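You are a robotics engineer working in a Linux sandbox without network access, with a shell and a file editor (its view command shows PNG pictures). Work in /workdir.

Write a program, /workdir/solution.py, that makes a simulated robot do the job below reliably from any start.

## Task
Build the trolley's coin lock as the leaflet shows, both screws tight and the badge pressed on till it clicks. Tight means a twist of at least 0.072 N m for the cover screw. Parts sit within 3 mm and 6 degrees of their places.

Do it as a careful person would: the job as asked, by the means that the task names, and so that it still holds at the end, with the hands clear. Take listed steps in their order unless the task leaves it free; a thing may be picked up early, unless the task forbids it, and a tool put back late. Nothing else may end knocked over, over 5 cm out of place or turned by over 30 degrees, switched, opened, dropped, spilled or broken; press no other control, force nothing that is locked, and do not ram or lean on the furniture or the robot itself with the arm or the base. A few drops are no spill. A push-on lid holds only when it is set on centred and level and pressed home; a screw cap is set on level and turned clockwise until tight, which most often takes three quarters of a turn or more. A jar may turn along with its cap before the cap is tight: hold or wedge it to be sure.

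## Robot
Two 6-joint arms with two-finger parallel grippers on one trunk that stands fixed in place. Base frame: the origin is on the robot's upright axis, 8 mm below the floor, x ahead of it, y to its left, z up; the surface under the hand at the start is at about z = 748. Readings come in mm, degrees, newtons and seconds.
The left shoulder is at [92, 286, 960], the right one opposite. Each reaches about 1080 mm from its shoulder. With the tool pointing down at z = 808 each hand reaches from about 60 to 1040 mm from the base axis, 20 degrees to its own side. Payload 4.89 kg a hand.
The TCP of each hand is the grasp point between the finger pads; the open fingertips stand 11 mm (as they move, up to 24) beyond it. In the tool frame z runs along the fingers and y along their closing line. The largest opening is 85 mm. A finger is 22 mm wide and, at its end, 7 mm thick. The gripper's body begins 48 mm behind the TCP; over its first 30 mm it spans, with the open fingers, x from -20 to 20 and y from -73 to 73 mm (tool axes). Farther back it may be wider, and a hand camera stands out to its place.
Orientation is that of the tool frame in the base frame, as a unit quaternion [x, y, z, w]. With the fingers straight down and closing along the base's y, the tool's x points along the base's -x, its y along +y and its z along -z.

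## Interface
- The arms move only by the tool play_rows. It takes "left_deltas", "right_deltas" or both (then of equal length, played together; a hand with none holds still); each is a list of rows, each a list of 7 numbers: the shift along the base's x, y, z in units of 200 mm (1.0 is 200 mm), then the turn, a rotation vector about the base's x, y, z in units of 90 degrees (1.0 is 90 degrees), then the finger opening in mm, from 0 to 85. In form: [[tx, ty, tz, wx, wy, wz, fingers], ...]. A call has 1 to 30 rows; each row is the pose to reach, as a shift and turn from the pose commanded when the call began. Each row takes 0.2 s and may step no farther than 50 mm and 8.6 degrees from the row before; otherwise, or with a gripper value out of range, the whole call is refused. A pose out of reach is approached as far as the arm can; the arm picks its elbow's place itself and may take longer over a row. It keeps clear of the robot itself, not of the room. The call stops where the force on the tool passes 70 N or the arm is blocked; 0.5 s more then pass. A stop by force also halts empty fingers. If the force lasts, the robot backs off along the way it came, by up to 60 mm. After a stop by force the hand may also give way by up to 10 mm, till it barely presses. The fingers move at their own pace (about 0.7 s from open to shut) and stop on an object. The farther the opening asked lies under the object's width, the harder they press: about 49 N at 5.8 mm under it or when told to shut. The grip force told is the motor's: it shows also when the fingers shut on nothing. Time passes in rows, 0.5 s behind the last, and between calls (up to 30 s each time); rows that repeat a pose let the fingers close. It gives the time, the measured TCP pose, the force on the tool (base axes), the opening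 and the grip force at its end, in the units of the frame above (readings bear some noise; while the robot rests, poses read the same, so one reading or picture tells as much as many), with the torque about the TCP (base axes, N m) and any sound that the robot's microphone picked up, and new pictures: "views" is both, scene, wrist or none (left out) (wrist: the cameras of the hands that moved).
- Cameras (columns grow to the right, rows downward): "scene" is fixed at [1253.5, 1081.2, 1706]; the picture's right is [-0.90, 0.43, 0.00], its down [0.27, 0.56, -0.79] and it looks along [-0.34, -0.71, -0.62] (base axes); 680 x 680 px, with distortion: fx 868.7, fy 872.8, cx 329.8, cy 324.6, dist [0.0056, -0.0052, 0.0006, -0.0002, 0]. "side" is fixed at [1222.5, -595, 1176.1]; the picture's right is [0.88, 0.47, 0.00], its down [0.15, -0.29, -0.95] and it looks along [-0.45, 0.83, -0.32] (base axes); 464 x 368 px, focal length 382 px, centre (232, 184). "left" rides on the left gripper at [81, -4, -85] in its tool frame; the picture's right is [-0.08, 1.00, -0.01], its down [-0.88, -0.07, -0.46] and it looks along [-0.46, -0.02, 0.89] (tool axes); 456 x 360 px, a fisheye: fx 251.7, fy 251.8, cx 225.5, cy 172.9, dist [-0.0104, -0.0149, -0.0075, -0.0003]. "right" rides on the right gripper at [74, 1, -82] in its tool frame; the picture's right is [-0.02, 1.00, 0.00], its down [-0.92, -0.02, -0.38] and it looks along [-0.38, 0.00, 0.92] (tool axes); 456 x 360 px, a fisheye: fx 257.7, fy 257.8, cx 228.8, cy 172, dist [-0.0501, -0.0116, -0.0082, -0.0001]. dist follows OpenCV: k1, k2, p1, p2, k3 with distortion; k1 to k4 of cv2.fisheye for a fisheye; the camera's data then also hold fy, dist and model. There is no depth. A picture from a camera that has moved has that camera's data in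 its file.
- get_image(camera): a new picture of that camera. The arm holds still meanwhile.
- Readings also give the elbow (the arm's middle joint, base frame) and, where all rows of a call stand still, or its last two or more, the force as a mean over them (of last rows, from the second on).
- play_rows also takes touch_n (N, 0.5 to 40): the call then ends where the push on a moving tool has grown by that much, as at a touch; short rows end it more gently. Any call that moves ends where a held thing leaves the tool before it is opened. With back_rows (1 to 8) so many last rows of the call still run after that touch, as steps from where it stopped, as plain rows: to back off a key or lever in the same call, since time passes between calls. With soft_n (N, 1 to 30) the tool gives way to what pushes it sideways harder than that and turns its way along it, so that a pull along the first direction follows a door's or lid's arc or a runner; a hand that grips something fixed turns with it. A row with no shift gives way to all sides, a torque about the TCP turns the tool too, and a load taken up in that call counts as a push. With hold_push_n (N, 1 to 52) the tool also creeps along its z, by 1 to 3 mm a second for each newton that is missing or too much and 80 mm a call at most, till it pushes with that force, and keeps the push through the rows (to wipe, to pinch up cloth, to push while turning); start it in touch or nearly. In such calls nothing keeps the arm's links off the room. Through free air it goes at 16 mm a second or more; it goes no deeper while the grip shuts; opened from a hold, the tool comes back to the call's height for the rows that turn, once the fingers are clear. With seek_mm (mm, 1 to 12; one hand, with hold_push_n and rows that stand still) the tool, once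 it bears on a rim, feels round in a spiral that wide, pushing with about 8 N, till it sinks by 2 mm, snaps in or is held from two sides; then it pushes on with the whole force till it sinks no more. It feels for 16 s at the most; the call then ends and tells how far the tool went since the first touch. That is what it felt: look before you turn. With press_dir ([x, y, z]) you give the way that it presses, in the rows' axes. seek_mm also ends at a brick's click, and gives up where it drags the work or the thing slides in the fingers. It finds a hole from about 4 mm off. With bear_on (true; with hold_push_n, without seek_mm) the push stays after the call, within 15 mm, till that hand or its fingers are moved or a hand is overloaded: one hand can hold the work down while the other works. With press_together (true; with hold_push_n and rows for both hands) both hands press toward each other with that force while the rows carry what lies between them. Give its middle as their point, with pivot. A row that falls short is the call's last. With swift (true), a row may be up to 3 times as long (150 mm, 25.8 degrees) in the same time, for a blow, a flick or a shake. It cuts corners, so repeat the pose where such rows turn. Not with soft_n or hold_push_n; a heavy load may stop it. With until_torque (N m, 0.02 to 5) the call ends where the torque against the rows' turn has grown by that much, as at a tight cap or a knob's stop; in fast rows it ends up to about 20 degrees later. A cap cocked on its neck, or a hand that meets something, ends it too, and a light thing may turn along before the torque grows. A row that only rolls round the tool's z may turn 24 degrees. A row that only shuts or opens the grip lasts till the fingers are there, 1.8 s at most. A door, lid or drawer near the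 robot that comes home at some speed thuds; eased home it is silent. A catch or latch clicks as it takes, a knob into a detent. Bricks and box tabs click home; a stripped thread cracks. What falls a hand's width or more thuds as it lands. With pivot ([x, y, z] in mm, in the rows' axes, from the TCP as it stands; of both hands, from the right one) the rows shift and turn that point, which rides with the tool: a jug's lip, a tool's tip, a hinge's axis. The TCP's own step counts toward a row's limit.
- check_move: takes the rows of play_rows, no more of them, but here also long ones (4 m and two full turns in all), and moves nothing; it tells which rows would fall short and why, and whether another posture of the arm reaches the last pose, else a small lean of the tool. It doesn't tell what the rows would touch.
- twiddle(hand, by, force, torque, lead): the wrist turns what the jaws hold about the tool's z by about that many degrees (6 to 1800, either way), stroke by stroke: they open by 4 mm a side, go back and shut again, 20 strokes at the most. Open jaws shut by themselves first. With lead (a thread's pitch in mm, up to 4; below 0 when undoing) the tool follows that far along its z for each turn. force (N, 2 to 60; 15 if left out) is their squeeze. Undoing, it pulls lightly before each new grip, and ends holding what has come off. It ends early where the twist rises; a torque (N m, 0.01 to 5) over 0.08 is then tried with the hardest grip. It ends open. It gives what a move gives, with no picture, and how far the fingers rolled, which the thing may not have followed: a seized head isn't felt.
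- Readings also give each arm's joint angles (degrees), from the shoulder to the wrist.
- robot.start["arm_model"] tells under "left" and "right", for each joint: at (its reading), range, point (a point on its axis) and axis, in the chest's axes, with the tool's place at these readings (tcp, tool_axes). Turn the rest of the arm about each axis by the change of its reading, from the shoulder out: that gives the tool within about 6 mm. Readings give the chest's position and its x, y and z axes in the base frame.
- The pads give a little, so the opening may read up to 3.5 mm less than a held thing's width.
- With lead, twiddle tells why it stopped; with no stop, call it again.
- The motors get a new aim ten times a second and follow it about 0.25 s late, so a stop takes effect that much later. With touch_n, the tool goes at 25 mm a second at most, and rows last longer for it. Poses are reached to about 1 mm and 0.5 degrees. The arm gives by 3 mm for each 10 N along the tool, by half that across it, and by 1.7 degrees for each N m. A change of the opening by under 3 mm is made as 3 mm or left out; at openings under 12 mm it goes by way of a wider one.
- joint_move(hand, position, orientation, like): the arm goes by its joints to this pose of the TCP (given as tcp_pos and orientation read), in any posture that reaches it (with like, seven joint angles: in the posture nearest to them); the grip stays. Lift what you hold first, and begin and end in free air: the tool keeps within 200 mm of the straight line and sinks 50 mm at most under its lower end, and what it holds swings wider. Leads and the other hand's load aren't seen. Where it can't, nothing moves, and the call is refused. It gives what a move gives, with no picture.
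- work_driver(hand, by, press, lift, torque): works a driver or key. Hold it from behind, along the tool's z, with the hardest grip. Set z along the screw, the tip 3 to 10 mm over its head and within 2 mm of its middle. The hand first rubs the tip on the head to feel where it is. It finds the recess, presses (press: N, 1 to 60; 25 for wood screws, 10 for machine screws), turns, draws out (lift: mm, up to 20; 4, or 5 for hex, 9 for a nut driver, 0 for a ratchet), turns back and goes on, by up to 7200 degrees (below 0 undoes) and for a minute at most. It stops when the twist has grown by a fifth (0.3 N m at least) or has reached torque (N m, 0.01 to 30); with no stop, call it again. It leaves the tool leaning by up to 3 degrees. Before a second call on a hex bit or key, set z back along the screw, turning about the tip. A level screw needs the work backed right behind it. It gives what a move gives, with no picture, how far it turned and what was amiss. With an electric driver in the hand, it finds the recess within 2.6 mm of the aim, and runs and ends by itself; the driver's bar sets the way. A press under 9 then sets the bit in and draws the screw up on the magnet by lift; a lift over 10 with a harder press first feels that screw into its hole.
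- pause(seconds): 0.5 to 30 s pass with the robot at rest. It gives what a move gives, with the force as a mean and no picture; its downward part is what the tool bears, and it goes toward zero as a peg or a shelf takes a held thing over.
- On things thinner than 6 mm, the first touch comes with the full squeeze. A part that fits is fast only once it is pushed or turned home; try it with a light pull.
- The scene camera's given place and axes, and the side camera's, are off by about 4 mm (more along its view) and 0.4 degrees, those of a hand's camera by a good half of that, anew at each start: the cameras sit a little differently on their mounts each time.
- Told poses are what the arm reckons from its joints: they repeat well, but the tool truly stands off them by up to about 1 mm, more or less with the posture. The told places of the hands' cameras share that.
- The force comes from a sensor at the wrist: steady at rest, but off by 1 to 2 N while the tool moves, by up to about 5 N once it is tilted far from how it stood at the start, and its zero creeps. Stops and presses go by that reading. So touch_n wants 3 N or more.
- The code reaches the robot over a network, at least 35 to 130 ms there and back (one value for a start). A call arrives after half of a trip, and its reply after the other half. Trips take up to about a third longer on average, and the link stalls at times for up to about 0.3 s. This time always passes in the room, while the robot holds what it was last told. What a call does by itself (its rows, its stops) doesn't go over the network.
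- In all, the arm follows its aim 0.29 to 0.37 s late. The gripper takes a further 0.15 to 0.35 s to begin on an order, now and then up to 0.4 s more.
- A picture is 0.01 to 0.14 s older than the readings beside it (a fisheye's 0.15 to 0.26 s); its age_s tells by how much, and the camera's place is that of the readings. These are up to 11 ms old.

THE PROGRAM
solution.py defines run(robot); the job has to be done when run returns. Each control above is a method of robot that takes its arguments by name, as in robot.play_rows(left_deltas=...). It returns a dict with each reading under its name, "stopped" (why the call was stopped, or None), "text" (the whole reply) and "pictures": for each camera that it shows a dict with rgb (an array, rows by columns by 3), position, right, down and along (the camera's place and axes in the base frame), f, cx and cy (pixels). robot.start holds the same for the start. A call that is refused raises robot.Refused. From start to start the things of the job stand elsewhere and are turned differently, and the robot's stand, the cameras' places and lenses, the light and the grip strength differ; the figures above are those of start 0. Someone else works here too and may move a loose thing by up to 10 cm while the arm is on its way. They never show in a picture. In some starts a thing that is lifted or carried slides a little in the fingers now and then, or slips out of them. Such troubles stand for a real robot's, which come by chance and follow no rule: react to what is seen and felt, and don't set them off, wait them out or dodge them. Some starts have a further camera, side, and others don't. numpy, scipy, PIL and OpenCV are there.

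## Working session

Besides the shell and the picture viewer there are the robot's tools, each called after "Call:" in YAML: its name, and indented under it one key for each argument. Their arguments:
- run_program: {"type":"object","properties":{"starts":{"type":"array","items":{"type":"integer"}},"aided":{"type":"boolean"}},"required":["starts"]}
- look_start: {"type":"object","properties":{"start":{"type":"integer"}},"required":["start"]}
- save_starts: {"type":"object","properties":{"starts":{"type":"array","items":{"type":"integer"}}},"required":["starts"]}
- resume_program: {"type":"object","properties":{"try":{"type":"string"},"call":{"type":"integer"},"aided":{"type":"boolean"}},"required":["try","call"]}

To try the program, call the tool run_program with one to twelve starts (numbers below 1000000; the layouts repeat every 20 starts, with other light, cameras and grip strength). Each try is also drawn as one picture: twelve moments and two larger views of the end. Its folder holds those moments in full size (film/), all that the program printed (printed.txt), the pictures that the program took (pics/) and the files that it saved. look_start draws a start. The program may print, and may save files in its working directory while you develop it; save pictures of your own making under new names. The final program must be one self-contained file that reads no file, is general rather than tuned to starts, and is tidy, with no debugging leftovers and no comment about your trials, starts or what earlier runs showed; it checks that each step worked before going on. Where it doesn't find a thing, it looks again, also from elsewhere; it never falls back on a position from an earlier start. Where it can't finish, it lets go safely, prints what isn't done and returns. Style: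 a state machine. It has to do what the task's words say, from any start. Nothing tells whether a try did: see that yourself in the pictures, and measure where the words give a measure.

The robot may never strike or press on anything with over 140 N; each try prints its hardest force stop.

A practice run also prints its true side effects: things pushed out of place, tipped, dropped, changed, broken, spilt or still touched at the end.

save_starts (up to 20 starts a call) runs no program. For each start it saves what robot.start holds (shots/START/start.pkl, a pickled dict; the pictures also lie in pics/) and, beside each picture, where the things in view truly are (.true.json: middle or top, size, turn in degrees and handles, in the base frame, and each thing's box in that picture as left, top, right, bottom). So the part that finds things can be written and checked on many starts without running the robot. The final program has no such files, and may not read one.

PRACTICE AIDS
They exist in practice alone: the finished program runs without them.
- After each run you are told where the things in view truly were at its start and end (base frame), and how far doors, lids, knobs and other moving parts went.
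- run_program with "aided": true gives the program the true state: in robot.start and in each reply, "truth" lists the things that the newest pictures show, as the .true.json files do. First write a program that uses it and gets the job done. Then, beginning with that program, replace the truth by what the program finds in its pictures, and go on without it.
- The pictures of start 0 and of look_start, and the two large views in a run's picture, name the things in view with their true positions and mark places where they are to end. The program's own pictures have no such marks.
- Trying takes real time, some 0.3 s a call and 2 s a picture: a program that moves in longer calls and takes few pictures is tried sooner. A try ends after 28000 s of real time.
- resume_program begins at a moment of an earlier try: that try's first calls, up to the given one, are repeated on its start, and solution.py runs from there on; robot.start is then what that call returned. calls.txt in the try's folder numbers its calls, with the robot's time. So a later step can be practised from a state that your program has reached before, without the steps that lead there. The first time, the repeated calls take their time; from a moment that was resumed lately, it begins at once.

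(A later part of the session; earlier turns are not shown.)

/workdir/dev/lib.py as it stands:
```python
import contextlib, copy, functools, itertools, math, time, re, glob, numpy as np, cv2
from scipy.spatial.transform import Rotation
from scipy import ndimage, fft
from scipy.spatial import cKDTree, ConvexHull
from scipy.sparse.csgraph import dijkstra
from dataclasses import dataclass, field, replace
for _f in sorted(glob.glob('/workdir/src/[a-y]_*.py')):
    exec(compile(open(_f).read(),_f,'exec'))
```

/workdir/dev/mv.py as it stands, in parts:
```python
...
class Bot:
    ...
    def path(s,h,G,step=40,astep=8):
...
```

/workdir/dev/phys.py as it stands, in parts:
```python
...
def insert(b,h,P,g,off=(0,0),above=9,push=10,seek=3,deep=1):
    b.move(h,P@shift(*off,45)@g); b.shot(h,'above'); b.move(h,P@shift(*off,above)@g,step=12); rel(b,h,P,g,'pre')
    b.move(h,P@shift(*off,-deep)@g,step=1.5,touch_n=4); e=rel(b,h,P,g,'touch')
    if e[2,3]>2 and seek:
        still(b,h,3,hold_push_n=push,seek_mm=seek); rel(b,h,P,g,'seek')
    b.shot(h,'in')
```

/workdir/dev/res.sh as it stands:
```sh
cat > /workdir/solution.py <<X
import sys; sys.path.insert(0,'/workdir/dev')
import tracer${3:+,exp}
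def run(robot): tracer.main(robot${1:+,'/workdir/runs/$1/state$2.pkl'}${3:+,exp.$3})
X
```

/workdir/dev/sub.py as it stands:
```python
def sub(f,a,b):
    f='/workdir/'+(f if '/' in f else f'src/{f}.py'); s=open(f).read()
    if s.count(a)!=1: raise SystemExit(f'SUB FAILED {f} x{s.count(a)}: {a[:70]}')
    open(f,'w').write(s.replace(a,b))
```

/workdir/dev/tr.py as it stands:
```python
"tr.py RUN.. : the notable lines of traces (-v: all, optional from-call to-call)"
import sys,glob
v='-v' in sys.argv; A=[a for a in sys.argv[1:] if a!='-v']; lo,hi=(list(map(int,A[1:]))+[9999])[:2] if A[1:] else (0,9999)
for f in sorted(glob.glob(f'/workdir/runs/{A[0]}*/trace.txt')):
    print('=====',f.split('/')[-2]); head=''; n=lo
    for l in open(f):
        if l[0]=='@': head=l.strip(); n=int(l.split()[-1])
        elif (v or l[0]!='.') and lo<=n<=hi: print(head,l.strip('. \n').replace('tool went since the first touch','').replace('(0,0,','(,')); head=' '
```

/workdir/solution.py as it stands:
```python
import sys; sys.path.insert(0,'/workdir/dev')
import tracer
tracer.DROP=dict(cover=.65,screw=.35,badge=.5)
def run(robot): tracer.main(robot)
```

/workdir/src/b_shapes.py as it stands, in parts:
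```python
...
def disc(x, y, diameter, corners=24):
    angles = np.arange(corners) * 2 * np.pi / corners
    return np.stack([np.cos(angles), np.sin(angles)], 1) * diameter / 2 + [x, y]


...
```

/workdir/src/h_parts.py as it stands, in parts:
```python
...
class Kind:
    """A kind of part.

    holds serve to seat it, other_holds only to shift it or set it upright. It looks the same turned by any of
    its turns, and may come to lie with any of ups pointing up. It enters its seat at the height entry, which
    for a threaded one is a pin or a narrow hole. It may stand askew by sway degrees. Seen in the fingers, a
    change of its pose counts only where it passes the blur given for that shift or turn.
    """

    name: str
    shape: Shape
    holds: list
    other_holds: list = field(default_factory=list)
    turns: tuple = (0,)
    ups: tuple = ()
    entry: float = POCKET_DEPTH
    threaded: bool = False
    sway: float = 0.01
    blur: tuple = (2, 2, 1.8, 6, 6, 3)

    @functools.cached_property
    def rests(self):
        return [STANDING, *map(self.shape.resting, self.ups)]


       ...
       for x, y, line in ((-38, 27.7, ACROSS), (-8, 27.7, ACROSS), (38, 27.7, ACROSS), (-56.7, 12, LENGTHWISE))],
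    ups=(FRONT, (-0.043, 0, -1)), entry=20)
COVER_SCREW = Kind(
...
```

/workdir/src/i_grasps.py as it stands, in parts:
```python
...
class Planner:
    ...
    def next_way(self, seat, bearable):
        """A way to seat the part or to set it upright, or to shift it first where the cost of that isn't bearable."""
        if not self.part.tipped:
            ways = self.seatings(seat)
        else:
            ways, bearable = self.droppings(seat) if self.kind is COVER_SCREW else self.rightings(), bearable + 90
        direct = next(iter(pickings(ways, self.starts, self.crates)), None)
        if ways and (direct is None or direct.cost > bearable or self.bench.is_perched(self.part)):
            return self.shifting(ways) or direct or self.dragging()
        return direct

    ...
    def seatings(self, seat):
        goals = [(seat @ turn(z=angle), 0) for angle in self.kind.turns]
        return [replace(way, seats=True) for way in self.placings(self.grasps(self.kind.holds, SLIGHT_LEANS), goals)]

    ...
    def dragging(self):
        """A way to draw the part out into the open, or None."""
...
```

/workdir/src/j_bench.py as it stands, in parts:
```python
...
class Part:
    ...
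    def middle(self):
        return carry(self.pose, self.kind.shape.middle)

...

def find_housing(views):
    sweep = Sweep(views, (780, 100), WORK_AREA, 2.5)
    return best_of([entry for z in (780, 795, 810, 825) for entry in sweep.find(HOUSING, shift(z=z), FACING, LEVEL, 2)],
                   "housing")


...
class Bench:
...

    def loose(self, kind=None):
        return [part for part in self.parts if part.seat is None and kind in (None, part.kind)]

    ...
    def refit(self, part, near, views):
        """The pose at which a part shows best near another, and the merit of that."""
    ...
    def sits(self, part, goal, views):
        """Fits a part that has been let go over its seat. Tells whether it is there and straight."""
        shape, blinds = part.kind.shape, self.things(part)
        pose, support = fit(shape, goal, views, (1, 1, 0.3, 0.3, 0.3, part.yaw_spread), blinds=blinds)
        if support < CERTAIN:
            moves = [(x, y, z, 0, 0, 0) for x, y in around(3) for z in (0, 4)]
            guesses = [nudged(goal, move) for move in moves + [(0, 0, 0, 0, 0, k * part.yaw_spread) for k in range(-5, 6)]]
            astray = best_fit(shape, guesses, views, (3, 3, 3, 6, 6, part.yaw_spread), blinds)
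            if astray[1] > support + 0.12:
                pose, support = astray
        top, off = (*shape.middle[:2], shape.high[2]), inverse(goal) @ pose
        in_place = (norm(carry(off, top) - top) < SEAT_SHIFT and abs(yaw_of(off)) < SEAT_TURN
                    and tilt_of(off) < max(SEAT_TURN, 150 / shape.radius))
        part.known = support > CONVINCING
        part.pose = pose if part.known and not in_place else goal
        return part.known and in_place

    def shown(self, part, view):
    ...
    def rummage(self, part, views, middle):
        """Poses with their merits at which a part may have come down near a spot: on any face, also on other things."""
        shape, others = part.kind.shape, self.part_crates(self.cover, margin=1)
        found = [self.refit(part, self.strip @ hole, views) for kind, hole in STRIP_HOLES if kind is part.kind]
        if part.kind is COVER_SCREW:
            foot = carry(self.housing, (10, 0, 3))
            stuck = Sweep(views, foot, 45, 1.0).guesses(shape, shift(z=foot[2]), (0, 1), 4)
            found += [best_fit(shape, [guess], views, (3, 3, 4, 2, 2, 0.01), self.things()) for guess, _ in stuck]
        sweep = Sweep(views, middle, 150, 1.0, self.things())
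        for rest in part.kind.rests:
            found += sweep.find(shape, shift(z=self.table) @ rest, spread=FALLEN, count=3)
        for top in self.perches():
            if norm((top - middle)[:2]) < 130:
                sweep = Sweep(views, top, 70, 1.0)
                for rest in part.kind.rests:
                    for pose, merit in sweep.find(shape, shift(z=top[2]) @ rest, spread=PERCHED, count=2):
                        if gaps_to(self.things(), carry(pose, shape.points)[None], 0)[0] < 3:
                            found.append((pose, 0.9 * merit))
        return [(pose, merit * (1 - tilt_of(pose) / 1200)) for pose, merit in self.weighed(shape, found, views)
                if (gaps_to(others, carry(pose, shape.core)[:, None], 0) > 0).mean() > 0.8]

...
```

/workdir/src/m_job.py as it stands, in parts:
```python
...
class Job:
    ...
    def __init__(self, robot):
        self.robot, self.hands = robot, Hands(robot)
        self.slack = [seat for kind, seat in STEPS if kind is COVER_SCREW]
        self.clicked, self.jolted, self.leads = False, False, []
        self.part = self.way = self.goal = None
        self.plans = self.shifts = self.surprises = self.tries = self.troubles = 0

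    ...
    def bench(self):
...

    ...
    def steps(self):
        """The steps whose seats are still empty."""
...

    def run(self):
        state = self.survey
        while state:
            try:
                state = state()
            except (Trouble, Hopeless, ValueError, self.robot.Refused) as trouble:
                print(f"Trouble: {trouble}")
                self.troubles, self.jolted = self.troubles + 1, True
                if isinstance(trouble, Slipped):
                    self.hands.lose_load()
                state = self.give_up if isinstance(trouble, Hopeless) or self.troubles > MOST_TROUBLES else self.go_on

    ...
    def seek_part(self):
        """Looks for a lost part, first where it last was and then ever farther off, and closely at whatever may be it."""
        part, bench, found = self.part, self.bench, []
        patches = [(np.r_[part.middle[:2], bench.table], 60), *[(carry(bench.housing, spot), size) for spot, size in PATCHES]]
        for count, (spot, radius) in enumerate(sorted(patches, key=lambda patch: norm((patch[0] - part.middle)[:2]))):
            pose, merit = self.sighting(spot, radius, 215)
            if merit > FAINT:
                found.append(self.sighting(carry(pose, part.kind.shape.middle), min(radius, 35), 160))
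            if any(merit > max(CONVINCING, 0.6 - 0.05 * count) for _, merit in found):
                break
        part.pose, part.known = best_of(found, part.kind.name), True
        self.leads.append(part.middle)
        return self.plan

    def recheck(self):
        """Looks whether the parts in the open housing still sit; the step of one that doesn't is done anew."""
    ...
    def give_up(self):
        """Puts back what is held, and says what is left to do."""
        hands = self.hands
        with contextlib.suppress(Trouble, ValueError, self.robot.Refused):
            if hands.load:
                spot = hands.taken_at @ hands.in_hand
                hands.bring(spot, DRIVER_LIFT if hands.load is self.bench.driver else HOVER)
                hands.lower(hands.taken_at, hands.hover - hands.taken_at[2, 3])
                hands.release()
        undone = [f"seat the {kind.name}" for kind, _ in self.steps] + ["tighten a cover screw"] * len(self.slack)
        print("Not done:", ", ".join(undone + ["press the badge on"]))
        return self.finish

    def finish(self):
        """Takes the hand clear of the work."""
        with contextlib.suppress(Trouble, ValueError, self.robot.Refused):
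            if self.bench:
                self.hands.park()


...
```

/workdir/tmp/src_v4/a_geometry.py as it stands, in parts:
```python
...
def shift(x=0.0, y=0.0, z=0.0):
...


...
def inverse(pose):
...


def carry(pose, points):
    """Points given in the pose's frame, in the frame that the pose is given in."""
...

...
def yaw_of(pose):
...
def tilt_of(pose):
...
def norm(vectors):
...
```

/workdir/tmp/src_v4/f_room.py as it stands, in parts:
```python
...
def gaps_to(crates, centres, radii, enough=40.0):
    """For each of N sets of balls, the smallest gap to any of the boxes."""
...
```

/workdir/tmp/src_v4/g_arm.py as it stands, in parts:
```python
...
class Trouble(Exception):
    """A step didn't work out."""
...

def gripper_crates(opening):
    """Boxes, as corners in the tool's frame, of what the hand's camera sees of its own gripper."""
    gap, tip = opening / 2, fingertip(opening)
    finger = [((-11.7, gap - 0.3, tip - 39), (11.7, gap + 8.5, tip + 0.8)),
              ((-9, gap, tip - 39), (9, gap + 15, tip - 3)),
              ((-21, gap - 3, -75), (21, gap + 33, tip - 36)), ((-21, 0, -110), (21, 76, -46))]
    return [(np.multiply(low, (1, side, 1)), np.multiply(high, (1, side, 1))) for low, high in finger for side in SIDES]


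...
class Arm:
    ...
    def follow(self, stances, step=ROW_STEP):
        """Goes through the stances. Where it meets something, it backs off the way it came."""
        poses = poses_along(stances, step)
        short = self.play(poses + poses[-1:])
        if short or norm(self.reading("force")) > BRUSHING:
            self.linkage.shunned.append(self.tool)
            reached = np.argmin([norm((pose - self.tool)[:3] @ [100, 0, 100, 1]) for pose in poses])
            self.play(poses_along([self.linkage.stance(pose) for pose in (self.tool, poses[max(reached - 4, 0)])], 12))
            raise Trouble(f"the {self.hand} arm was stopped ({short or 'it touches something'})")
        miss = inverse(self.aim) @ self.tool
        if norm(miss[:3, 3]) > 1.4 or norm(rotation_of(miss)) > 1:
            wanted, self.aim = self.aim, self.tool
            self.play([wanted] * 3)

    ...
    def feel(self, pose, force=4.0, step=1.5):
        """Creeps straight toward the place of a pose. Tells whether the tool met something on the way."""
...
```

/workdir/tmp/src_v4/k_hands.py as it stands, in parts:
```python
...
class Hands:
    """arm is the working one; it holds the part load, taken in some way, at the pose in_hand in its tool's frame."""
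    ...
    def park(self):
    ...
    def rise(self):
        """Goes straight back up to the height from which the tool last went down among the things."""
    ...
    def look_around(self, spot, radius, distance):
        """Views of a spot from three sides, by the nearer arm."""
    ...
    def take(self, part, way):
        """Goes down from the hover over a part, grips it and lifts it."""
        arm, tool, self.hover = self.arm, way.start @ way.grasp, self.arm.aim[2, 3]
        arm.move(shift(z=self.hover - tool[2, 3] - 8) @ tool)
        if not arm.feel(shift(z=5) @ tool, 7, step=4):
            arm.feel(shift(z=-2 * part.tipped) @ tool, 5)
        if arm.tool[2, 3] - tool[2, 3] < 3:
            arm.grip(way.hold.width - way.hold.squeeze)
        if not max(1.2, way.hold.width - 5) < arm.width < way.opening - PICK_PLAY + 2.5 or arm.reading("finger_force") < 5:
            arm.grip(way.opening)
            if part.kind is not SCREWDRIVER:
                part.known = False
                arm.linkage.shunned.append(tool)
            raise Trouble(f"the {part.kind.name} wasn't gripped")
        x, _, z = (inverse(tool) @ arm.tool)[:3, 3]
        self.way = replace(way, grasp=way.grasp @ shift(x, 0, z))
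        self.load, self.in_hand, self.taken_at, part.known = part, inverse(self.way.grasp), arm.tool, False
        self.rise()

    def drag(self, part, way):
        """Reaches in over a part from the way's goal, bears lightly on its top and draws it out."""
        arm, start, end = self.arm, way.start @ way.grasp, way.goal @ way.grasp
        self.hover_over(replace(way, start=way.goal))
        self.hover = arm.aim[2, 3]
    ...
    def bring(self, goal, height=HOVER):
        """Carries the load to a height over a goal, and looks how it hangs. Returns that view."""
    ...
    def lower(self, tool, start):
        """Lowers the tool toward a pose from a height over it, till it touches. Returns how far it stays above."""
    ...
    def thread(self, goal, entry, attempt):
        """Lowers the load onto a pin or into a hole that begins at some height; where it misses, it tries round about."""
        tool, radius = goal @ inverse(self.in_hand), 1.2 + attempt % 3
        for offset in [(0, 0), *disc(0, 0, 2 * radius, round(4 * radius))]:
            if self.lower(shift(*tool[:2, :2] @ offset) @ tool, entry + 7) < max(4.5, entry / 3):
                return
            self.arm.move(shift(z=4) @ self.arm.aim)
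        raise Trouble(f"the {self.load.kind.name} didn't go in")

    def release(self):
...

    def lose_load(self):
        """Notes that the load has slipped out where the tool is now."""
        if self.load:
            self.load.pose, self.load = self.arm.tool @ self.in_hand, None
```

```bash
cd /workdir && cp -r src tmp/src_v5 && cat > tmp/ed1.py <<'E'
import sys; sys.path.insert(0,'dev')
from sub import sub
sub('h_parts','ups=(FRONT, (-0.043, 0, -1)), entry=20)','ups=(FRONT, (-0.043, 0, -1)), entry=3.5, threaded=True)')
sub('h_parts','for a threaded one is a pin or a narrow hole.','for a threaded one is a pin, a hole or a rim.')
sub('k_hands','''        """Lowers the load onto a pin or into a hole that begins at some height; where it misses, it tries round about."""
        tool, radius = goal @ inverse(self.in_hand), 1.2 + attempt % 3
        for offset in [(0, 0), *disc(0, 0, 2 * radius, round(4 * radius))]:
            if self.lower(shift(*tool[:2, :2] @ offset) @ tool, entry + 7) < max(4.5, entry / 3):
                return
''','''        """Lowers the load onto a pin or into an opening that begins at some height; where it misses, it tries round about."""
        tool, radius, rim = goal @ inverse(self.in_hand), min(1.2 + attempt % 3, entry / 2), entry + 1.3
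        for offset in [(0, 0), *disc(0, 0, 2 * radius, round(4 * radius)), (0, 0)]:
            height = self.lower(shift(*tool[:2, :2] @ offset) @ tool, max(entry + 7, 15))
            rim = np.clip(height, rim, entry + 3)
            if height < rim - 2 * entry / 3:
                return
''')
sub('k_hands','''arm.tool, False
        self.rise()
''','''arm.tool, False
        try:
            self.rise()
        except Blocked:
            self.let_down()
            raise
''')
sub('k_hands','''    def lose_load(self):''','''    def let_down(self):
        """Leaves the load on whatever is straight below it."""
        self.hover = self.hover or self.arm.aim[2, 3]
        self.arm.feel(shift(z=self.bench.table - self.arm.aim[2, 3]) @ self.arm.aim, 6, step=3)
        self.release()

    def lose_load(self):''')
sub('g_arm','''def gripper_crates(''','''class Blocked(Trouble):
    """The arm has met something on its way."""


def gripper_crates(''')
sub('g_arm','raise Trouble(f"the {self.hand} arm was stopped','raise Blocked(f"the {self.hand} arm was stopped')
sub('m_job','''        with contextlib.suppress(Trouble, ValueError, self.robot.Refused):
            if hands.load:
                spot = hands.taken_at @ hands.in_hand
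                hands.bring(spot, DRIVER_LIFT if hands.load is self.bench.driver else HOVER)
                hands.lower(hands.taken_at, hands.hover - hands.taken_at[2, 3])
                hands.release()
''','''        if hands.load:
            with contextlib.suppress(*self.mishaps):
                hands.bring(hands.taken_at @ hands.in_hand, DRIVER_LIFT if hands.load is self.bench.driver else HOVER)
            with contextlib.suppress(*self.mishaps):
                hands.let_down()
''')
sub('m_job','''        with contextlib.suppress(Trouble, ValueError, self.robot.Refused):
            if self.bench:
                self.hands.park()''','''        if self.bench:
            with contextlib.suppress(*self.mishaps):
                self.hands.park()''')
sub('m_job','self.robot, self.hands = robot, Hands(robot)','self.hands, self.mishaps = Hands(robot), (Trouble, Hopeless, ValueError, robot.Refused)')
sub('m_job','except (Trouble, Hopeless, ValueError, self.robot.Refused) as trouble:','except self.mishaps as trouble:')
sub('m_job','''        self.leads.append(part.middle)
        return self.plan
''','''        self.leads.append(part.middle)
        self.goal = self.steps[0][1]
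        return self.inspect if in_place(part.kind.shape, part.pose, bench.housing @ self.goal) else self.plan
''')
sub('j_bench','''        top, off = (*shape.middle[:2], shape.high[2]), inverse(goal) @ pose
        in_place = (norm(carry(off, top) - top) < SEAT_SHIFT and abs(yaw_of(off)) < SEAT_TURN
                    and tilt_of(off) < max(SEAT_TURN, 150 / shape.radius))
        part.known = support > CONVINCING
        part.pose = pose if part.known and not in_place else goal
        return part.known and in_place
''','''        part.known, straight = support > CONVINCING, in_place(shape, pose, goal)
        part.pose = pose if part.known and not straight else goal
        return part.known and straight
''')
sub('j_bench','''def find_housing(views):''','''def in_place(shape, pose, goal):
    top, off = (*shape.middle[:2], shape.high[2]), inverse(goal) @ pose
    return (norm(carry(off, top) - top) < SEAT_SHIFT and abs(yaw_of(off)) < SEAT_TURN
            and tilt_of(off) < max(SEAT_TURN, 150 / shape.radius))


def find_housing(views):''')
sub('j_bench','''        found = [self.refit(part, self.strip @ hole, views) for kind, hole in STRIP_HOLES if kind is part.kind]
''','''        found = [self.refit(part, frame @ place, views) for frame, places in ((self.strip, STRIP_HOLES), (self.housing, STEPS))
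                 for kind, place in places if kind is part.kind]
''')
sub('j_bench','''    def loose(self, kind=None):''','''    def is_overhung(self, part):
        """Whether a part lies partly under something, so that it can't be lifted straight up."""
        points, crates = carry(part.pose, part.kind.shape.points[::9])[:, None], self.rig()
        raised = points + [(0, 0, z) for z in range(0, 45, 4)]
        return ((gaps_to(crates, points, 0) > 0) & (gaps_to(crates, raised, 0) < 0)).any()

    def loose(self, kind=None):''')
sub('i_grasps','''        if not self.part.tipped:
            ways = self.seatings(seat)
''','''        if self.bench.is_overhung(self.part) and (way := self.dragging()):
            return way
        if not self.part.tipped:
            ways = self.seatings(seat)
''')
E
python tmp/ed1.py
cat tmp/plan.py | head -50; python dev/tr.py 038_start123 | grep -v rummage | cut -c1-170 | head -60
```

```text
import sys; sys.path.insert(0,'/workdir/dev')
from cache import *
for s in range(40+int(sys.argv[1]),60,2):
    B,arms=getbench(s); t=time.time(); out=[]
    for kind,seat in STEPS:
        p=B.loose(kind)[0]; c=chain(B,arms,p,seat)
        if len(c)>1 or c[0] is None: out.append(kind.name.split()[-1][:3]+':'+','.join(desc(w) if w else 'NONE' for w in c[:-1]+[w for w in c[-1:] if not w or w.cost>10]))
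        p.pose,p.seat=B.housing@seat,seat
    heads=[carry(B.housing@se,SCREW_HEAD) for k,se in STEPS if k is COVER_SCREW]; p.known=False
    w=driver_pickings(arms,B.driver.levelled,heads,B.obstacles(B.driver))
    print(s,*out,'drv',w and (w[0].arm.hand[0],round(w[0].cost),[round(tilt_of(driver_over(w[0].arm,w[0].grasp,h,B.obstacles(B.driver))[1])) for h in heads]),f'{time.time()-t:.0f}s')
===== 038_start123
@survey anchor 2 search cover[649 249]6/0 drawer[1003  -11]-153/0 badge[976 346]-20/0 plate[ 798 -317]-15/0 anchor MISSING slide[ 895 -157]149/0 pawl[ 789 -107]15/0 pawl[
@approach anchor 101 #48 confirm chain anchor 0.54  (-0.1,-0.3,0)
@set_down anchor 112 > stopped in row 30 (right hand): the held thing left the tool
  TROUBLE what the right hand held slipped out
@approach anchor 153 #69 confirm chain anchor 0.42  (0.2,0.3,0)
  #70 confirm chain anchor 0.21 GONE (-0.1,-0.2,0)
@approach anchor 207 #95 confirm chain anchor 0.51  (-0.3,0.8,0)
  #96 confirm chain anchor 0.52  (-0.1,-1.0,0)(0.1,0,-1.7)
  #96 confirm chain anchor 0.51  (0,0.8,0)(-0.1,0,1.7)
  take right cost 67 [1071 -232  773  168   -9  -41] (0, 0, 9) w 16.0/16 F 48.1 closer 0
@set_down anchor 219 > heard: thud
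  > stopped in row 5 (right hand): the held thing left the tool
  TROUBLE what the right hand held slipped out
@approach anchor 255 #114 confirm chain anchor 0.43  (0.2,-0.7,0)
  #115 confirm chain anchor 0.39 GONE (0.2,-0.8,0)(-0.5,0,-2.3)
@approach anchor 297 #134 confirm chain anchor 0.44  (0.6,-0.6,-0.1)
  #135 confirm chain anchor 0.36 GONE (-0.1,-1.3,0)
  TROUBLE the chain anchor wasn't found
  TROUBLE the chain anchor wasn't found
  TROUBLE the chain anchor wasn't found
@approach anchor 595 #279 confirm chain anchor 0.45  (0.7,-0.5,-0.2)
  #280 confirm chain anchor 0.39 GONE (0.2,-0.3,-0.1)
  TROUBLE the chain anchor wasn't found
  TROUBLE the chain anchor wasn't found
  TROUBLE the chain anchor wasn't found
  TROUBLE the chain anchor wasn't found
  TROUBLE the chain anchor wasn't found
  TROUBLE the chain anchor wasn't found
@finish anchor 1117 END calls 1118 pics 533 t 2389 real 2798
```

```bash
cd /workdir && cat > tmp/ed2.py <<'E'
import sys; sys.path.insert(0,'dev')
from sub import sub
sub('m_job','''PATCHES = [((-40, 0, 0), 20), ((40, 0, 0), 20), ((150, 0, -FLOOR_HEIGHT), 60),
           *[((x, 0, -FLOOR_HEIGHT), 30) for x in (-45, 45)],
           *[((x, y, -FLOOR_HEIGHT), 60) for x in (-10, 150) for y in (-400, -200, 200, 400)]]
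''','''PATCHES = [*[((x, 0, 0), 20) for x in (-40, 40)], *[((x, 0, -FLOOR_HEIGHT), 30) for x in (-45, 45)],
           *[((x, y, -FLOOR_HEIGHT), 60) for x in (-10, 140, 270) for y in range(-400, 401, 200) if x > 0 or y]]
''')
sub('m_job','''        found = [(None, 0)]
        for pose, merit in self.bench.rummage(self.part, self.hands.look_around(spot, radius, distance), spot):
''','''        found, views = [(None, 0)], self.hands.look_around(spot, radius, distance)
        for pose, merit in self.bench.rummage(self.part, views, spot) if views else []:
''')
E
python tmp/ed2.py && sh dev/res.sh && cat solution.py && python -c "
import sys; sys.path.insert(0,'dev')
import tracer" && df -h /workdir | tail -1 && du -sh runs
```

```text
import sys; sys.path.insert(0,'/workdir/dev')
import tracer
def run(robot): tracer.main(robot)
/dev/vda        252G   11G   71G  13% /
7.6G	runs
```

Call:
run_program:
  starts: [123,128,130,134,135,136,137,138,139,140,141,142]
  aided: true

```text
start 123: the program ran to its end; ended at 1266 s after 492 calls; force stops 0; side effects: none; picture: runs/039_start123/film.png
truly, at the start (base frame, mm): coin drawer middle [1004.0, -12.0, 755.0], turned 117.0 degrees; locking slide middle [895.0, -157.0, 755.0], turned 60.0 degrees; chain anchor middle [988.0, -202.0, 755.0], turned 72.0 degrees; pawl buffer middle [892.0, 238.0, 758.0], turned 91.0 degrees; pawl middle [790.0, -108.0, 752.0], turned 105.0 degrees; pawl buffer middle [891.0, 283.0, 758.0], turned 91.0 degrees; pawl middle [861.0, -215.0, 752.0], turned 72.0 degrees; guide plate middle [799.0, -317.0, 752.0], turned 74.0 degrees; lock cover middle [649.0, 248.0, 761.0], turned 96.0 degrees; cover screw middle [894.0, 148.0, 767.0], turned 91.0 degrees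; cover screw middle [893.0, 193.0, 767.0], turned 91.0 degrees; coin badge middle [976.0, 346.0, 753.0], turned 70.0 degrees; leaflet middle [594.0, -50.0, 884.0], turned 100.0 degrees; electric cross screwdriver middle [741.0, 352.0, 906.0], turned 91.0 degrees; stock carton middle [556.0, -428.0, 801.0], turned 37.0 degrees; way bar (green end pushed in: it drives in; red: o middle [746.0, 353.0, 856.0], slid to 5.0 (shut -5.0, open 5.0)
truly, at the end (base frame, mm): coin drawer middle [829.0, 36.0, 810.0], turned 91.0 degrees; locking slide middle [773.0, 36.0, 810.0], turned 91.0 degrees; chain anchor middle [729.0, 35.0, 810.0], turned 91.0 degrees; pawl middle [771.0, 48.0, 812.0], turned 93.0 degrees; guide plate middle [771.0, 36.0, 823.0], turned 91.0 degrees; lock cover middle [785.0, 36.0, 821.0], turned 91.0 degrees; cover screw middle [802.0, 56.0, 819.0], turned -15.0 degrees; cover screw middle [803.0, 16.0, 819.0], turned -12.0 degrees; coin badge middle [759.0, 35.0, 837.0], turned 91.0 degrees; stock carton middle [556.0, -428.0, 801.0], turned 37.0 degrees; electric cross screwdriver middle [741.0, 352.0, 906.0], turned 91.0 degrees; stock carton middle [550.0, 486.0, 786.0], turned 116.0 degrees; cross screwdriver middle [737.0, 437.0, 848.0], turned 91.0 degrees; way bar (green end pushed in: it drives in; red: o middle [746.0, 352.0, 856.0], slid to 5.0 (shut -5.0, open 5.0); electric cross screwdriver shaft middle [740.0, 352.0, 802.0], turned to -3888.7 degrees (shut 0.0, open 360.0)
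truly, parts that move: way bar (green end pushed in: it drives in; red: o slides from -5 (shut) to 5 (open) mm: 5 at the start, 5 to 5 on the way, 5 at the end; electric cross screwdriver shaft turns from 0 (shut) to 360 (open) degrees: 0 at the start, -3888.7 to 0 on the way, -3888.7 at the end
Trouble: what the left hand held slipped out

start 128: the program ran to its end; ended at 978 s after 375 calls; force stops 0; side effects: none; picture: runs/039_start128/film.png
truly, at the start (base frame, mm): coin drawer middle [824.0, 50.0, 755.0], turned 113.0 degrees; locking slide middle [853.0, 556.0, 755.0], turned 170.0 degrees; chain anchor middle [919.0, -63.0, 755.0], turned 129.0 degrees; pawl buffer middle [816.0, 422.0, 758.0], turned 85.0 degrees; pawl middle [741.0, 53.0, 753.0], turned 103.0 degrees; pawl buffer middle [805.0, 465.0, 758.0], turned 104.0 degrees; pawl middle [875.0, 116.0, 753.0], turned 73.0 degrees; guide plate middle [939.0, 16.0, 752.0], turned 83.0 degrees; lock cover middle [686.0, 370.0, 761.0], turned 105.0 degrees; cover screw middle [838.0, 334.0, 767.0], turned 104.0 degrees; cover screw middle [827.0, 378.0, 767.0], turned 104.0 degrees; coin badge middle [787.0, -36.0, 753.0], turned 28.0 degrees; electric cross screwdriver middle [643.0, 499.0, 906.0], turned 104.0 degrees; cross screwdriver middle [620.0, 581.0, 848.0], turned 104.0 degrees; way bar (green end pushed in: it drives in; red: o middle [647.0, 500.0, 856.0], slid to 5.0 (shut -5.0, open 5.0); electric cross screwdriver shaft middle [642.0, 499.0, 803.0], turned to 0.0 degrees (shut 0.0, open 360.0)
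truly, at the end (base frame, mm): coin drawer middle [799.0, 211.0, 810.0], turned 104.0 degrees; locking slide middle [746.0, 198.0, 810.0], turned 104.0 degrees; chain anchor middle [703.0, 187.0, 810.0], turned 104.0 degrees; pawl buffer middle [729.0, 215.0, 810.0], turned 160.0 degrees; pawl middle [747.0, 185.0, 813.0], turned 104.0 degrees; pawl middle [741.0, 210.0, 813.0], turned 104.0 degrees; guide plate middle [744.0, 197.0, 823.0], turned 104.0 degrees; lock cover middle [757.0, 200.0, 821.0], turned 104.0 degrees; cover screw middle [769.0, 224.0, 819.0], turned -1.0 degrees; cover screw middle [779.0, 185.0, 819.0], turned -16.0 degrees; coin badge middle [732.0, 194.0, 838.0], turned 104.0 degrees; electric cross screwdriver middle [645.0, 498.0, 906.0], turned 104.0 degrees; cross screwdriver middle [620.0, 581.0, 848.0], turned 104.0 degrees; way bar (green end pushed in: it drives in; red: o middle [648.0, 500.0, 856.0], slid to 5.0 (shut -5.0, open 5.0); electric cross screwdriver shaft middle [642.0, 499.0, 803.0], turned to -3892.1 degrees (shut 0.0, open 360.0); stock carton middle [643.0, -318.0, 802.0], turned 87.0 degrees
truly, parts that move: way bar (green end pushed in: it drives in; red: o slides from -5 (shut) to 5 (open) mm: 5 at the start, 5 to 5 on the way, 5 at the end; electric cross screwdriver shaft turns from 0 (shut) to 360 (open) degrees: 0 at the start, -3892.1 to 0 on the way, -3892.1 at the end
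Trouble: the guide plate wasn't gripped

start 130: the simulator could not run this start; take another

start 134: the simulator could not run this start; take another

start 135: the program ran to its end; ended at 875 s after 353 calls; force stops 0; side effects: none; picture: runs/039_start135/film.png
truly, at the start (base frame, mm): coin drawer middle [872.0, -172.0, 754.0], turned 66.0 degrees; locking slide middle [846.0, -368.0, 754.0], turned 68.0 degrees; chain anchor middle [807.0, 119.0, 754.0], turned 180.0 degrees; pawl buffer middle [903.0, 109.0, 758.0], turned 82.0 degrees; pawl middle [935.0, -287.0, 752.0], turned 39.0 degrees; pawl buffer middle [909.0, 154.0, 758.0], turned 82.0 degrees; pawl middle [782.0, -262.0, 752.0], turned 84.0 degrees; guide plate middle [700.0, -359.0, 752.0], turned 80.0 degrees; lock cover middle [684.0, 135.0, 761.0], turned 68.0 degrees; cover screw middle [891.0, 20.0, 766.0], turned 82.0 degrees; cover screw middle [897.0, 65.0, 766.0], turned 82.0 degrees; coin badge middle [718.0, -254.0, 752.0], turned -43.0 degrees; electric cross screwdriver middle [771.0, 246.0, 906.0], turned 82.0 degrees; way bar (green end pushed in: it drives in; red: o middle [776.0, 245.0, 855.0], slid to 5.0 (shut -5.0, open 5.0); cross screwdriver middle [780.0, 330.0, 848.0], turned 82.0 degrees; electric cross screwdriver shaft middle [770.0, 246.0, 802.0], turned to 0.0 degrees (shut 0.0, open 360.0)
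truly, at the end (base frame, mm): coin drawer middle [810.0, -80.0, 809.0], turned 82.0 degrees; locking slide middle [756.0, -72.0, 809.0], turned -98.0 degrees; chain anchor middle [712.0, -67.0, 809.0], turned 82.0 degrees; pawl middle [752.0, -84.0, 812.0], turned 82.0 degrees; pawl buffer middle [746.0, -50.0, 810.0], turned 143.0 degrees; pawl middle [755.0, -60.0, 812.0], turned 82.0 degrees; guide plate middle [754.0, -73.0, 822.0], turned 82.0 degrees; lock cover middle [767.0, -74.0, 821.0], turned 83.0 degrees; cover screw middle [782.0, -96.0, 819.0], turned -13.0 degrees; cover screw middle [787.0, -57.0, 819.0], turned -119.0 degrees; coin badge middle [741.0, -71.0, 837.0], turned 83.0 degrees; stock carton middle [421.0, -520.0, 799.0], turned 82.0 degrees; stock carton middle [602.0, 459.0, 786.0], turned 86.0 degrees; electric cross screwdriver middle [767.0, 247.0, 906.0], turned 82.0 degrees; leaflet middle [550.0, -166.0, 890.0], turned 80.0 degrees; cross screwdriver middle [780.0, 330.0, 848.0], turned 82.0 degrees
truly, parts that move: way bar (green end pushed in: it drives in; red: o slides from -5 (shut) to 5 (open) mm: 5 at the start, 5 to 5 on the way, 5 at the end; electric cross screwdriver shaft turns from 0 (shut) to 360 (open) degrees: 0 at the start, -3889.6 to 0 on the way, -3889.6 at the end

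start 136: the simulator could not run this start; take another

start 137: the simulator could not run this start; take another

start 138: the simulator could not run this start; take another

start 139: the program ran to its end; ended at 1075 s after 409 calls; force stops 0; side effects: none; picture: runs/039_start139/film.png
truly, at the start (base frame, mm): coin drawer middle [812.0, -239.0, 744.0], turned 114.0 degrees; locking slide middle [939.0, -146.0, 744.0], turned -69.0 degrees; chain anchor middle [778.0, -391.0, 744.0], turned 109.0 degrees; pawl buffer middle [923.0, 159.0, 747.0], turned 90.0 degrees; pawl middle [989.0, 155.0, 741.0], turned -37.0 degrees; pawl buffer middle [923.0, 204.0, 747.0], turned 90.0 degrees; pawl middle [712.0, -188.0, 741.0], turned 113.0 degrees; guide plate middle [944.0, -295.0, 741.0], turned 82.0 degrees; lock cover middle [684.0, 164.0, 750.0], turned 98.0 degrees; cover screw middle [922.0, 69.0, 756.0], turned 90.0 degrees; cover screw middle [923.0, 114.0, 756.0], turned 90.0 degrees; coin badge middle [1009.0, -273.0, 742.0], turned -14.0 degrees; electric cross screwdriver middle [775.0, 278.0, 895.0], turned 90.0 degrees; way bar (green end pushed in: it drives in; red: o middle [780.0, 278.0, 845.0], slid to 5.0 (shut -5.0, open 5.0); cross screwdriver middle [774.0, 363.0, 837.0], turned 90.0 degrees; leaflet middle [557.0, -170.0, 876.0], turned 87.0 degrees
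truly, at the end (base frame, mm): coin drawer middle [854.0, -41.0, 799.0], turned 89.0 degrees; locking slide middle [799.0, -40.0, 799.0], turned -91.0 degrees; chain anchor middle [755.0, -39.0, 799.0], turned 90.0 degrees; pawl middle [798.0, -52.0, 801.0], turned 90.0 degrees; pawl middle [798.0, -27.0, 801.0], turned 89.0 degrees; guide plate middle [798.0, -39.0, 812.0], turned 90.0 degrees; lock cover middle [811.0, -40.0, 810.0], turned 90.0 degrees; cover screw middle [828.0, -60.0, 808.0], turned 1.0 degrees; cover screw middle [829.0, -20.0, 808.0], turned -109.0 degrees; coin badge middle [785.0, -40.0, 826.0], turned 90.0 degrees; stock carton middle [529.0, -536.0, 791.0], turned 93.0 degrees; stock carton middle [557.0, 436.0, 774.0], turned 70.0 degrees; electric cross screwdriver middle [775.0, 278.0, 895.0], turned 90.0 degrees; cross screwdriver middle [774.0, 363.0, 837.0], turned 90.0 degrees; leaflet middle [557.0, -170.0, 876.0], turned 87.0 degrees
truly, parts that move: way bar (green end pushed in: it drives in; red: o slides from -5 (shut) to 5 (open) mm: 5 at the start, 5 to 5 on the way, 5 at the end; electric cross screwdriver shaft turns from 0 (shut) to 360 (open) degrees: 0 at the start, -3875.3 to 0 on the way, -3875.3 at the end

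start 140: the simulator could not run this start; take another

start 141: the program ran to its end; ended at 1103 s after 445 calls; force stops 0; side effects: none; picture: runs/039_start141/film.png
truly, at the start (base frame, mm): coin drawer middle [894.0, 43.0, 742.0], turned 69.0 degrees; locking slide middle [816.0, 45.0, 742.0], turned -47.0 degrees; chain anchor middle [1014.0, -37.0, 742.0], turned 74.0 degrees; pawl buffer middle [840.0, 408.0, 746.0], turned 102.0 degrees; pawl middle [937.0, -61.0, 740.0], turned -80.0 degrees; pawl buffer middle [830.0, 452.0, 746.0], turned 102.0 degrees; pawl middle [824.0, -67.0, 740.0], turned 94.0 degrees; guide plate middle [780.0, -149.0, 740.0], turned 124.0 degrees; lock cover middle [618.0, 386.0, 749.0], turned 104.0 degrees; cover screw middle [858.0, 320.0, 755.0], turned 102.0 degrees; cover screw middle [849.0, 364.0, 755.0], turned 102.0 degrees; coin badge middle [941.0, 494.0, 740.0], turned 131.0 degrees; electric cross screwdriver middle [670.0, 492.0, 894.0], turned 102.0 degrees; way bar (green end pushed in: it drives in; red: o middle [674.0, 493.0, 843.0], slid to 5.0 (shut -5.0, open 5.0); cross screwdriver middle [650.0, 575.0, 836.0], turned 102.0 degrees; electric cross screwdriver shaft middle [669.0, 492.0, 790.0], turned to 0.0 degrees (shut 0.0, open 360.0)
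truly, at the end (base frame, mm): coin drawer middle [816.0, 199.0, 797.0], turned 102.0 degrees; locking slide middle [762.0, 187.0, 797.0], turned -78.0 degrees; chain anchor middle [719.0, 178.0, 797.0], turned 102.0 degrees; pawl middle [762.0, 174.0, 800.0], turned 102.0 degrees; pawl middle [757.0, 198.0, 800.0], turned 102.0 degrees; guide plate middle [759.0, 186.0, 810.0], turned 102.0 degrees; lock cover middle [774.0, 189.0, 809.0], turned 102.0 degrees; cover screw middle [786.0, 213.0, 807.0], turned -4.0 degrees; cover screw middle [794.0, 173.0, 807.0], turned 3.0 degrees; coin badge middle [748.0, 184.0, 825.0], turned 102.0 degrees; electric cross screwdriver middle [671.0, 491.0, 894.0], turned 102.0 degrees; cross screwdriver middle [650.0, 575.0, 836.0], turned 102.0 degrees; way bar (green end pushed in: it drives in; red: o middle [675.0, 492.0, 843.0], slid to 5.0 (shut -5.0, open 5.0); electric cross screwdriver shaft middle [669.0, 492.0, 790.0], turned to -3874.2 degrees (shut 0.0, open 360.0); stock carton middle [681.0, -355.0, 789.0], turned 154.0 degrees; stock carton middle [443.0, 627.0, 776.0], turned 138.0 degrees
truly, parts that move: way bar (green end pushed in: it drives in; red: o slides from -5 (shut) to 5 (open) mm: 5 at the start, 5 to 5 on the way, 5 at the end; electric cross screwdriver shaft turns from 0 (shut) to 360 (open) degrees: 0 at the start, -3874.2 to 0 on the way, -3874.2 at the end
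Trouble: what the right hand held slipped out
Trouble: what the left hand held slipped out

start 142: the simulator could not run this start; take another
```

```bash
cd /workdir && ls -la runs | tail -14 && for s in 130 134 136; do ls -la runs/039_start$s 2>/dev/null | head -8; done; free -m; dmesg 2>/dev/null | tail -5; ps aux --sort=-rss | head -8 | cut -c1-200; uptime
```

```text
drwxr-xr-x   4 agent agent 4096 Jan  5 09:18 038_start131
drwxr-xr-x   4 agent agent 4096 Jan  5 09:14 038_start133
drwxr-xr-x   4 agent agent 4096 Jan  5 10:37 039_start123
drwxr-xr-x   4 agent agent 4096 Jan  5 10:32 039_start128
drwxr-xr-x   4 agent agent 4096 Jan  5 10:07 039_start130
drwxr-xr-x   4 agent agent 4096 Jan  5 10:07 039_start134
drwxr-xr-x   4 agent agent 4096 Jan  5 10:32 039_start135
drwxr-xr-x   4 agent agent 4096 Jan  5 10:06 039_start136
drwxr-xr-x   4 agent agent 4096 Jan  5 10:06 039_start137
drwxr-xr-x   4 agent agent 4096 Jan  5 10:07 039_start138
drwxr-xr-x   4 agent agent 4096 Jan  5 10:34 039_start139
drwxr-xr-x   4 agent agent 4096 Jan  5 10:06 039_start140
drwxr-xr-x   4 agent agent 4096 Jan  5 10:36 039_start141
drwxr-xr-x   4 agent agent 4096 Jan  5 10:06 039_start142
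total 24
drwxr-xr-x   4 agent agent 4096 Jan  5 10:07 .
drwxr-xr-x 127 agent agent 4096 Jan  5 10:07 ..
drwxr-xr-x   2 agent agent 4096 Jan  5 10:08 .link
drwxr-xr-x   2 agent agent 4096 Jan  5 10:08 pics
-rw-r--r--   1 agent agent    0 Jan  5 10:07 printed.txt
-rw-r--r--   1 agent agent   95 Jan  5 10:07 solution.py
-rw-r--r--   1 agent agent   17 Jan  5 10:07 trace.txt
total 24
drwxr-xr-x   4 agent agent 4096 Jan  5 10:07 .
drwxr-xr-x 127 agent agent 4096 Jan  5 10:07 ..
drwxr-xr-x   2 agent agent 4096 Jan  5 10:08 .link
drwxr-xr-x   2 agent agent 4096 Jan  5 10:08 pics
-rw-r--r--   1 agent agent    0 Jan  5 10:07 printed.txt
-rw-r--r--   1 agent agent   95 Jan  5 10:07 solution.py
-rw-r--r--   1 agent agent   17 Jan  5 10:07 trace.txt
total 24
drwxr-xr-x   4 agent agent 4096 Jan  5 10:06 .
drwxr-xr-x 127 agent agent 4096 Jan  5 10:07 ..
drwxr-xr-x   2 agent agent 4096 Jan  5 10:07 .link
drwxr-xr-x   2 agent agent 4096 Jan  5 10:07 pics
-rw-r--r--   1 agent agent    0 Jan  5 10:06 printed.txt
-rw-r--r--   1 agent agent   95 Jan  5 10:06 solution.py
-rw-r--r--   1 agent agent   17 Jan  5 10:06 trace.txt
               total        used        free      shared  buff/cache   available
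Mem:            3984         369        3397          13         458        3615
Swap:              0           0           0
USER       PID %CPU %MEM    VSZ   RSS TTY      STAT START   TIME COMMAND
root         1  0.4  0.3  68424 15392 ?        S<Ll Jan04   4:02 /process_api --firecracker-init --addr 0.0.0.0:2024 --max-ws-buffer-size 32768 --block-local-connections --log-vsock-port 5002 --contro
agent     3643  0.0  0.1   7112  4236 ?        R    10:38   0:00 ps aux --sort=-rss
agent     3645  0.0  0.0   7696  3400 ?        S    10:38   0:00 cut -c1-200
agent      450  0.0  0.0   6272  3380 ?        Ss   Jan04   0:01 bash /dev/fd/3
agent     3628  0.0  0.0   6272  3372 ?        S    10:38   0:00 bash /dev/fd/3
agent     3644  0.0  0.0   7696  3192 ?        S    10:38   0:00 head -8
 10:38:11 up 14:10,  0 users,  load average: 0.02, 1.10, 5.44
```

```bash
cd /workdir && for s in 123 128 135 139 141; do python dev/tr.py 039_start$s | grep -v rummage | cut -c1-170; done
```

```text
===== 039_start123
@approach buffer 116 > stopped in row 6 (left hand): the held thing left the tool
  take left cost 5 [893 238 785   1   0   3] (0, 0, 13.5) w 0.0/8 F 43.8 closer 0
  TROUBLE what the left hand held slipped out
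@approach buffer 155 drag left -96 85.0 [850 242 786  80   3  20] (-81.1,-25.4)
@look_again buffer 166 #54 confirm pawl buffer 0.06 GONE (0,-1.3,-0.4)
@approach buffer 192 take left cost 120 [895 229 783 105  12   3] (0, 0, 13.5) w 8.0/8 F 53.5 closer 0
@approach buffer 211 take left cost 68 [981 289 774 -75 -41 -11] (0, 0, 13.5) w 8.0/8 F 53.6 closer 0
@seat pawl 262 #82 load 0.75 CH (0.1,-0.6,-1.1)(-0.4,-2.2,4.3) true(0.5,-0.8,-0.5)y1t0
@approach drawer 309 take left cost 134 [ 982  -19  775 -183   -2  -36] (-8, 0, 10) w 28.0/28 F 42.2 closer 0
@set_down drawer 321 #97 load 0.36  (0,0.1,1.4)(0,-0.2,0.1) true(-8.9,0,-0.2)y0t3
@look_again drawer 329 #98 confirm coin drawer 0.50 GONE (3.8,-0.3,0)
@seat cover 375 #112 load 0.70 CH (-0.3,0.2,-2.9)(0,-0.5,0) true(0.4,-0.3,0.6)y0t0
  lower (0,-0.5,10.1) F (-0.4,-0.1,0.9)
@finish  489 END calls 492 pics 136 t 1266 real 1889
===== 039_start128
@approach plate 163 > the left upper arm leant on something, up to 30 N
  > the left upper arm leant on something, up to 37 N
  > the left upper arm leant on something, up to 36 N
  miss 173 (1.5,0.5,-4.8) (0.2,-0.5,-0.6)
  take left cost 16 [ 936   18  778 -187   -2  -15] (-15, 0, 7) w 14.1/2 F 0.1 closer 0
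  TROUBLE the guide plate wasn't gripped
@seek_part plate 173 > the left upper arm leant on something, up to 36 N
@approach screw 276 #79 confirm cover screw 0.54  (-0.7,-0.3,0)(1.0,0.1,0)
@finish  372 END calls 375 pics 99 t 978 real 1547
===== 039_start135
@seat cover 233 #63 housing 0.66 (-2.7,0.2,0.1)
  lower (-0.3,0.3,9.2) F (-0.3,-0.1,1.4)
@seat screw 261 #68 load 0.72 CH (0,0.2,0)(2.6,-0.4,-0.1) true(1.2,0.1,-0.4)y76t2
@stow_driver badge 312 lower (-1.5,0,39.5) F (-1.0,0.1,-2.9)
@finish  349 END calls 353 pics 87 t 875 real 1539
===== 039_start139
@approach pawl 140 take left cost 284 [ 977  140  764 -127   33  -25] (0, 0, 6.5) w 11.9/12 F 23.6 closer 0
@set_down pawl 152 #44 load 0.89 CH (-0.6,-0.4,-2.5)(0,0.8,-1.9) true(0.1,-0.3,2.6)y-0t0
  lower (0.9,0.3,11.9) F (-0.3,-1.7,-2.6)
@seat screw 303 lower (0.2,0.7,25.6) F (-0.5,-0.4,1.6)
@approach badge 345 #87 confirm coin badge 0.01 GONE (-0.6,-2.6,0)(,176.2)
@set_down badge 373 #96 load 0.84 CH (0,-0.2,0.1)(0,0.9,-6.1) true(1.2,0.2,0.1)y-0t0
@finish  406 END calls 409 pics 103 t 1075 real 1657
===== 039_start141
@approach anchor 38 take right cost 100 [1020  -40  764    2    1  -36] (0, 0, 9) w 18.7/16 F 39.0 closer 0
@set_down anchor 49 #19 load 0.64 CH (0,0.3,0.3)(-0.2,0.9,-11.2) true(-1.5,1.0,0.5)y0t0
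@set_down pawl 187 > heard: thud
  > stopped in row 5 (right hand): the held thing left the tool
  TROUBLE what the right hand held slipped out
@seat drawer 292 > stopped in row 6 (left hand): the held thing left the tool
  TROUBLE what the left hand held slipped out
@finish  443 END calls 445 pics 119 t 1103 real 1708
```

```bash
cd /workdir && for s in 130 134 136 137 138 140 142; do echo $s $(ls runs/039_start$s/pics | wc -l) $(ls -la --time-style=full-iso runs/039_start$s/pics | tail -1 | awk '{print $7,$9}'); done; ls runs/038_start126 2>/dev/null; cat src/c_kinematics.py; grep -l "leant on" runs/03[4-9]*/trace.txt; sed -n 160,176p runs/039_start128/calls.txt | cut -c1-200
```

```text
130 40 00:00:00.000000000 046_right.png
134 40 00:00:00.000000000 046_right.png
136 40 00:00:00.000000000 046_right.png
137 40 00:00:00.000000000 045_right.png
138 40 00:00:00.000000000 046_right.png
140 40 00:00:00.000000000 046_right.png
142 40 00:00:00.000000000 044_right.png
# ---------------------------------------------------------------------------
# An arm's kinematics and the room that it takes up
# ---------------------------------------------------------------------------


class Linkage:
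    """Closed-form kinematics of one arm with its elbow up, from the robot's own arm model.

    shunned are tool poses at which the arm has met something, or to which it found no route.
    """

    JOINTS = [0, 1, 3, 4, 5, 6]

    def __init__(self, model, chest):
        points, axes = np.array(model["point"]), np.array(model["axis"])
        across = axes[1]
        self.base = points[0] + chest
        self.offsets = (points[[1, 3, 6]] - points[0]) @ across
        flat = points - np.outer(points @ across, across)
        self.upper, self.fore = norm(flat[3] - flat[1]), norm(flat[4] - flat[3])
        out = (points[6] - points[5]) @ axes[5]
        self.wrist = abs(out)
        self.hand = norm(np.array(model["tcp"]) - points[5] - out * axes[5])
        self.signs = np.sign([axes[0, 2], axes[6] @ np.array(model["tool_axes"])[2]])
        self.limits = np.array(model["range"])[self.JOINTS]
        self.shunned = []

    def solve(self, tools):
        """For N tool poses: the reach to spare (mm), the joint angles, and balls that cover the links."""
        tools = np.asarray(tools).reshape(-1, 4, 4)
        along = tools[:, :3, 2]
        hub = tools[:, :3, 3] - self.hand * along - self.base
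        radius = np.maximum(norm(hub[:, :2]), abs(self.offsets[2]) + 1)
        heading = np.arctan2(hub[:, 1], hub[:, 0]) - np.arcsin(self.offsets[2] / radius)
        out = np.stack([np.cos(heading), np.sin(heading), 0 * heading], 1)
        across = np.stack([-np.sin(heading), np.cos(heading), 0 * heading], 1)
        link = unit(np.cross(along, across))
        wrist = hub - self.wrist * link
        far, high = (wrist * out).sum(1), wrist[:, 2]
        span = np.hypot(far, high)
        bend = np.arccos(np.clip((span**2 - self.upper**2 - self.fore**2) / (2 * self.upper * self.fore), -1, 1))
        lift = np.arctan2(far, high) - np.arctan2(self.fore * np.sin(bend), self.upper + self.fore * np.cos(bend))
        pitch = np.arctan2(link[:, 2], (link * out).sum(1))
        swing = np.arccos(np.clip((along * across).sum(1) * np.sign(self.offsets[2]), -1, 1))
        roll = np.arctan2((link * tools[:, :3, 1]).sum(1), -(link * tools[:, :3, 0]).sum(1))
        joints = np.degrees(
            np.stack([heading * self.signs[0], lift, bend, lift + bend + pitch, swing, roll * self.signs[1]], 1))
        to_limit = np.minimum(joints - self.limits[:, 0], self.limits[:, 1] - joints).min(1)
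        spare = np.minimum(self.upper + self.fore - span, 4 * to_limit)

        elbow = self.upper * (out * np.sin(lift)[:, None] + np.outer(np.cos(lift), [0, 0, 1]))
        first, second, third = (offset * across for offset in self.offsets)
        side = np.sign(self.offsets[2]) * across
        tip = elbow + (wrist - third - elbow) * (1 + 13 / self.fore)
        bars = [(first + 24 * side + 0.5 * elbow, first + 24 * side + elbow, 6, 64),
                (first - 24 * side + 0.5 * elbow, first - 24 * side + elbow, 6, 64),
                (elbow + 0.5 * first, elbow + second, 3, 58), (elbow + second, tip + second, 16, 59),
                (wrist - third + second, wrist, 5, 48), (wrist - 4 * link, hub, 5, 58),
                (hub + 25 * along, hub + 120 * along, 5, 46)]
        centres = np.concatenate([np.linspace(a, b, n, axis=1) for a, b, n, _ in bars], 1) + self.base
        radii = np.concatenate([[r] * n for _, _, n, r in bars])
        return spare, joints, centres, radii

    def stance(self, tool):
        """A tool pose as a row for tool_poses, with the yaw counted the way that the wrist turns to it."""
        lean, joints = lean_of(tool), self.solve(tool)[1][0]
        rough = joints[0] * self.signs[0] - joints[5] * self.signs[1]
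        return np.r_[tool[:3, 3], rough + wrap(yaw_of(turn(*-lean) @ tool @ DOWN) - rough), lean]
runs/037_start117/trace.txt
runs/037_start118/trace.txt
runs/039_start128/trace.txt
160 402.6 s play_rows
161 402.9 s get_image
162 405.4 s play_rows
163 405.8 s get_image
164 414.5 s play_rows
165 421.5 s play_rows
166 421.8 s get_image
167 424.2 s play_rows
168 425.9 s play_rows
169 426.2 s get_image
170 428.9 s play_rows
171 431.4 s play_rows
172 433.1 s play_rows
173 434.6 s play_rows
174 438.8 s play_rows
175 441.0 s play_rows
176 441.3 s get_image
```

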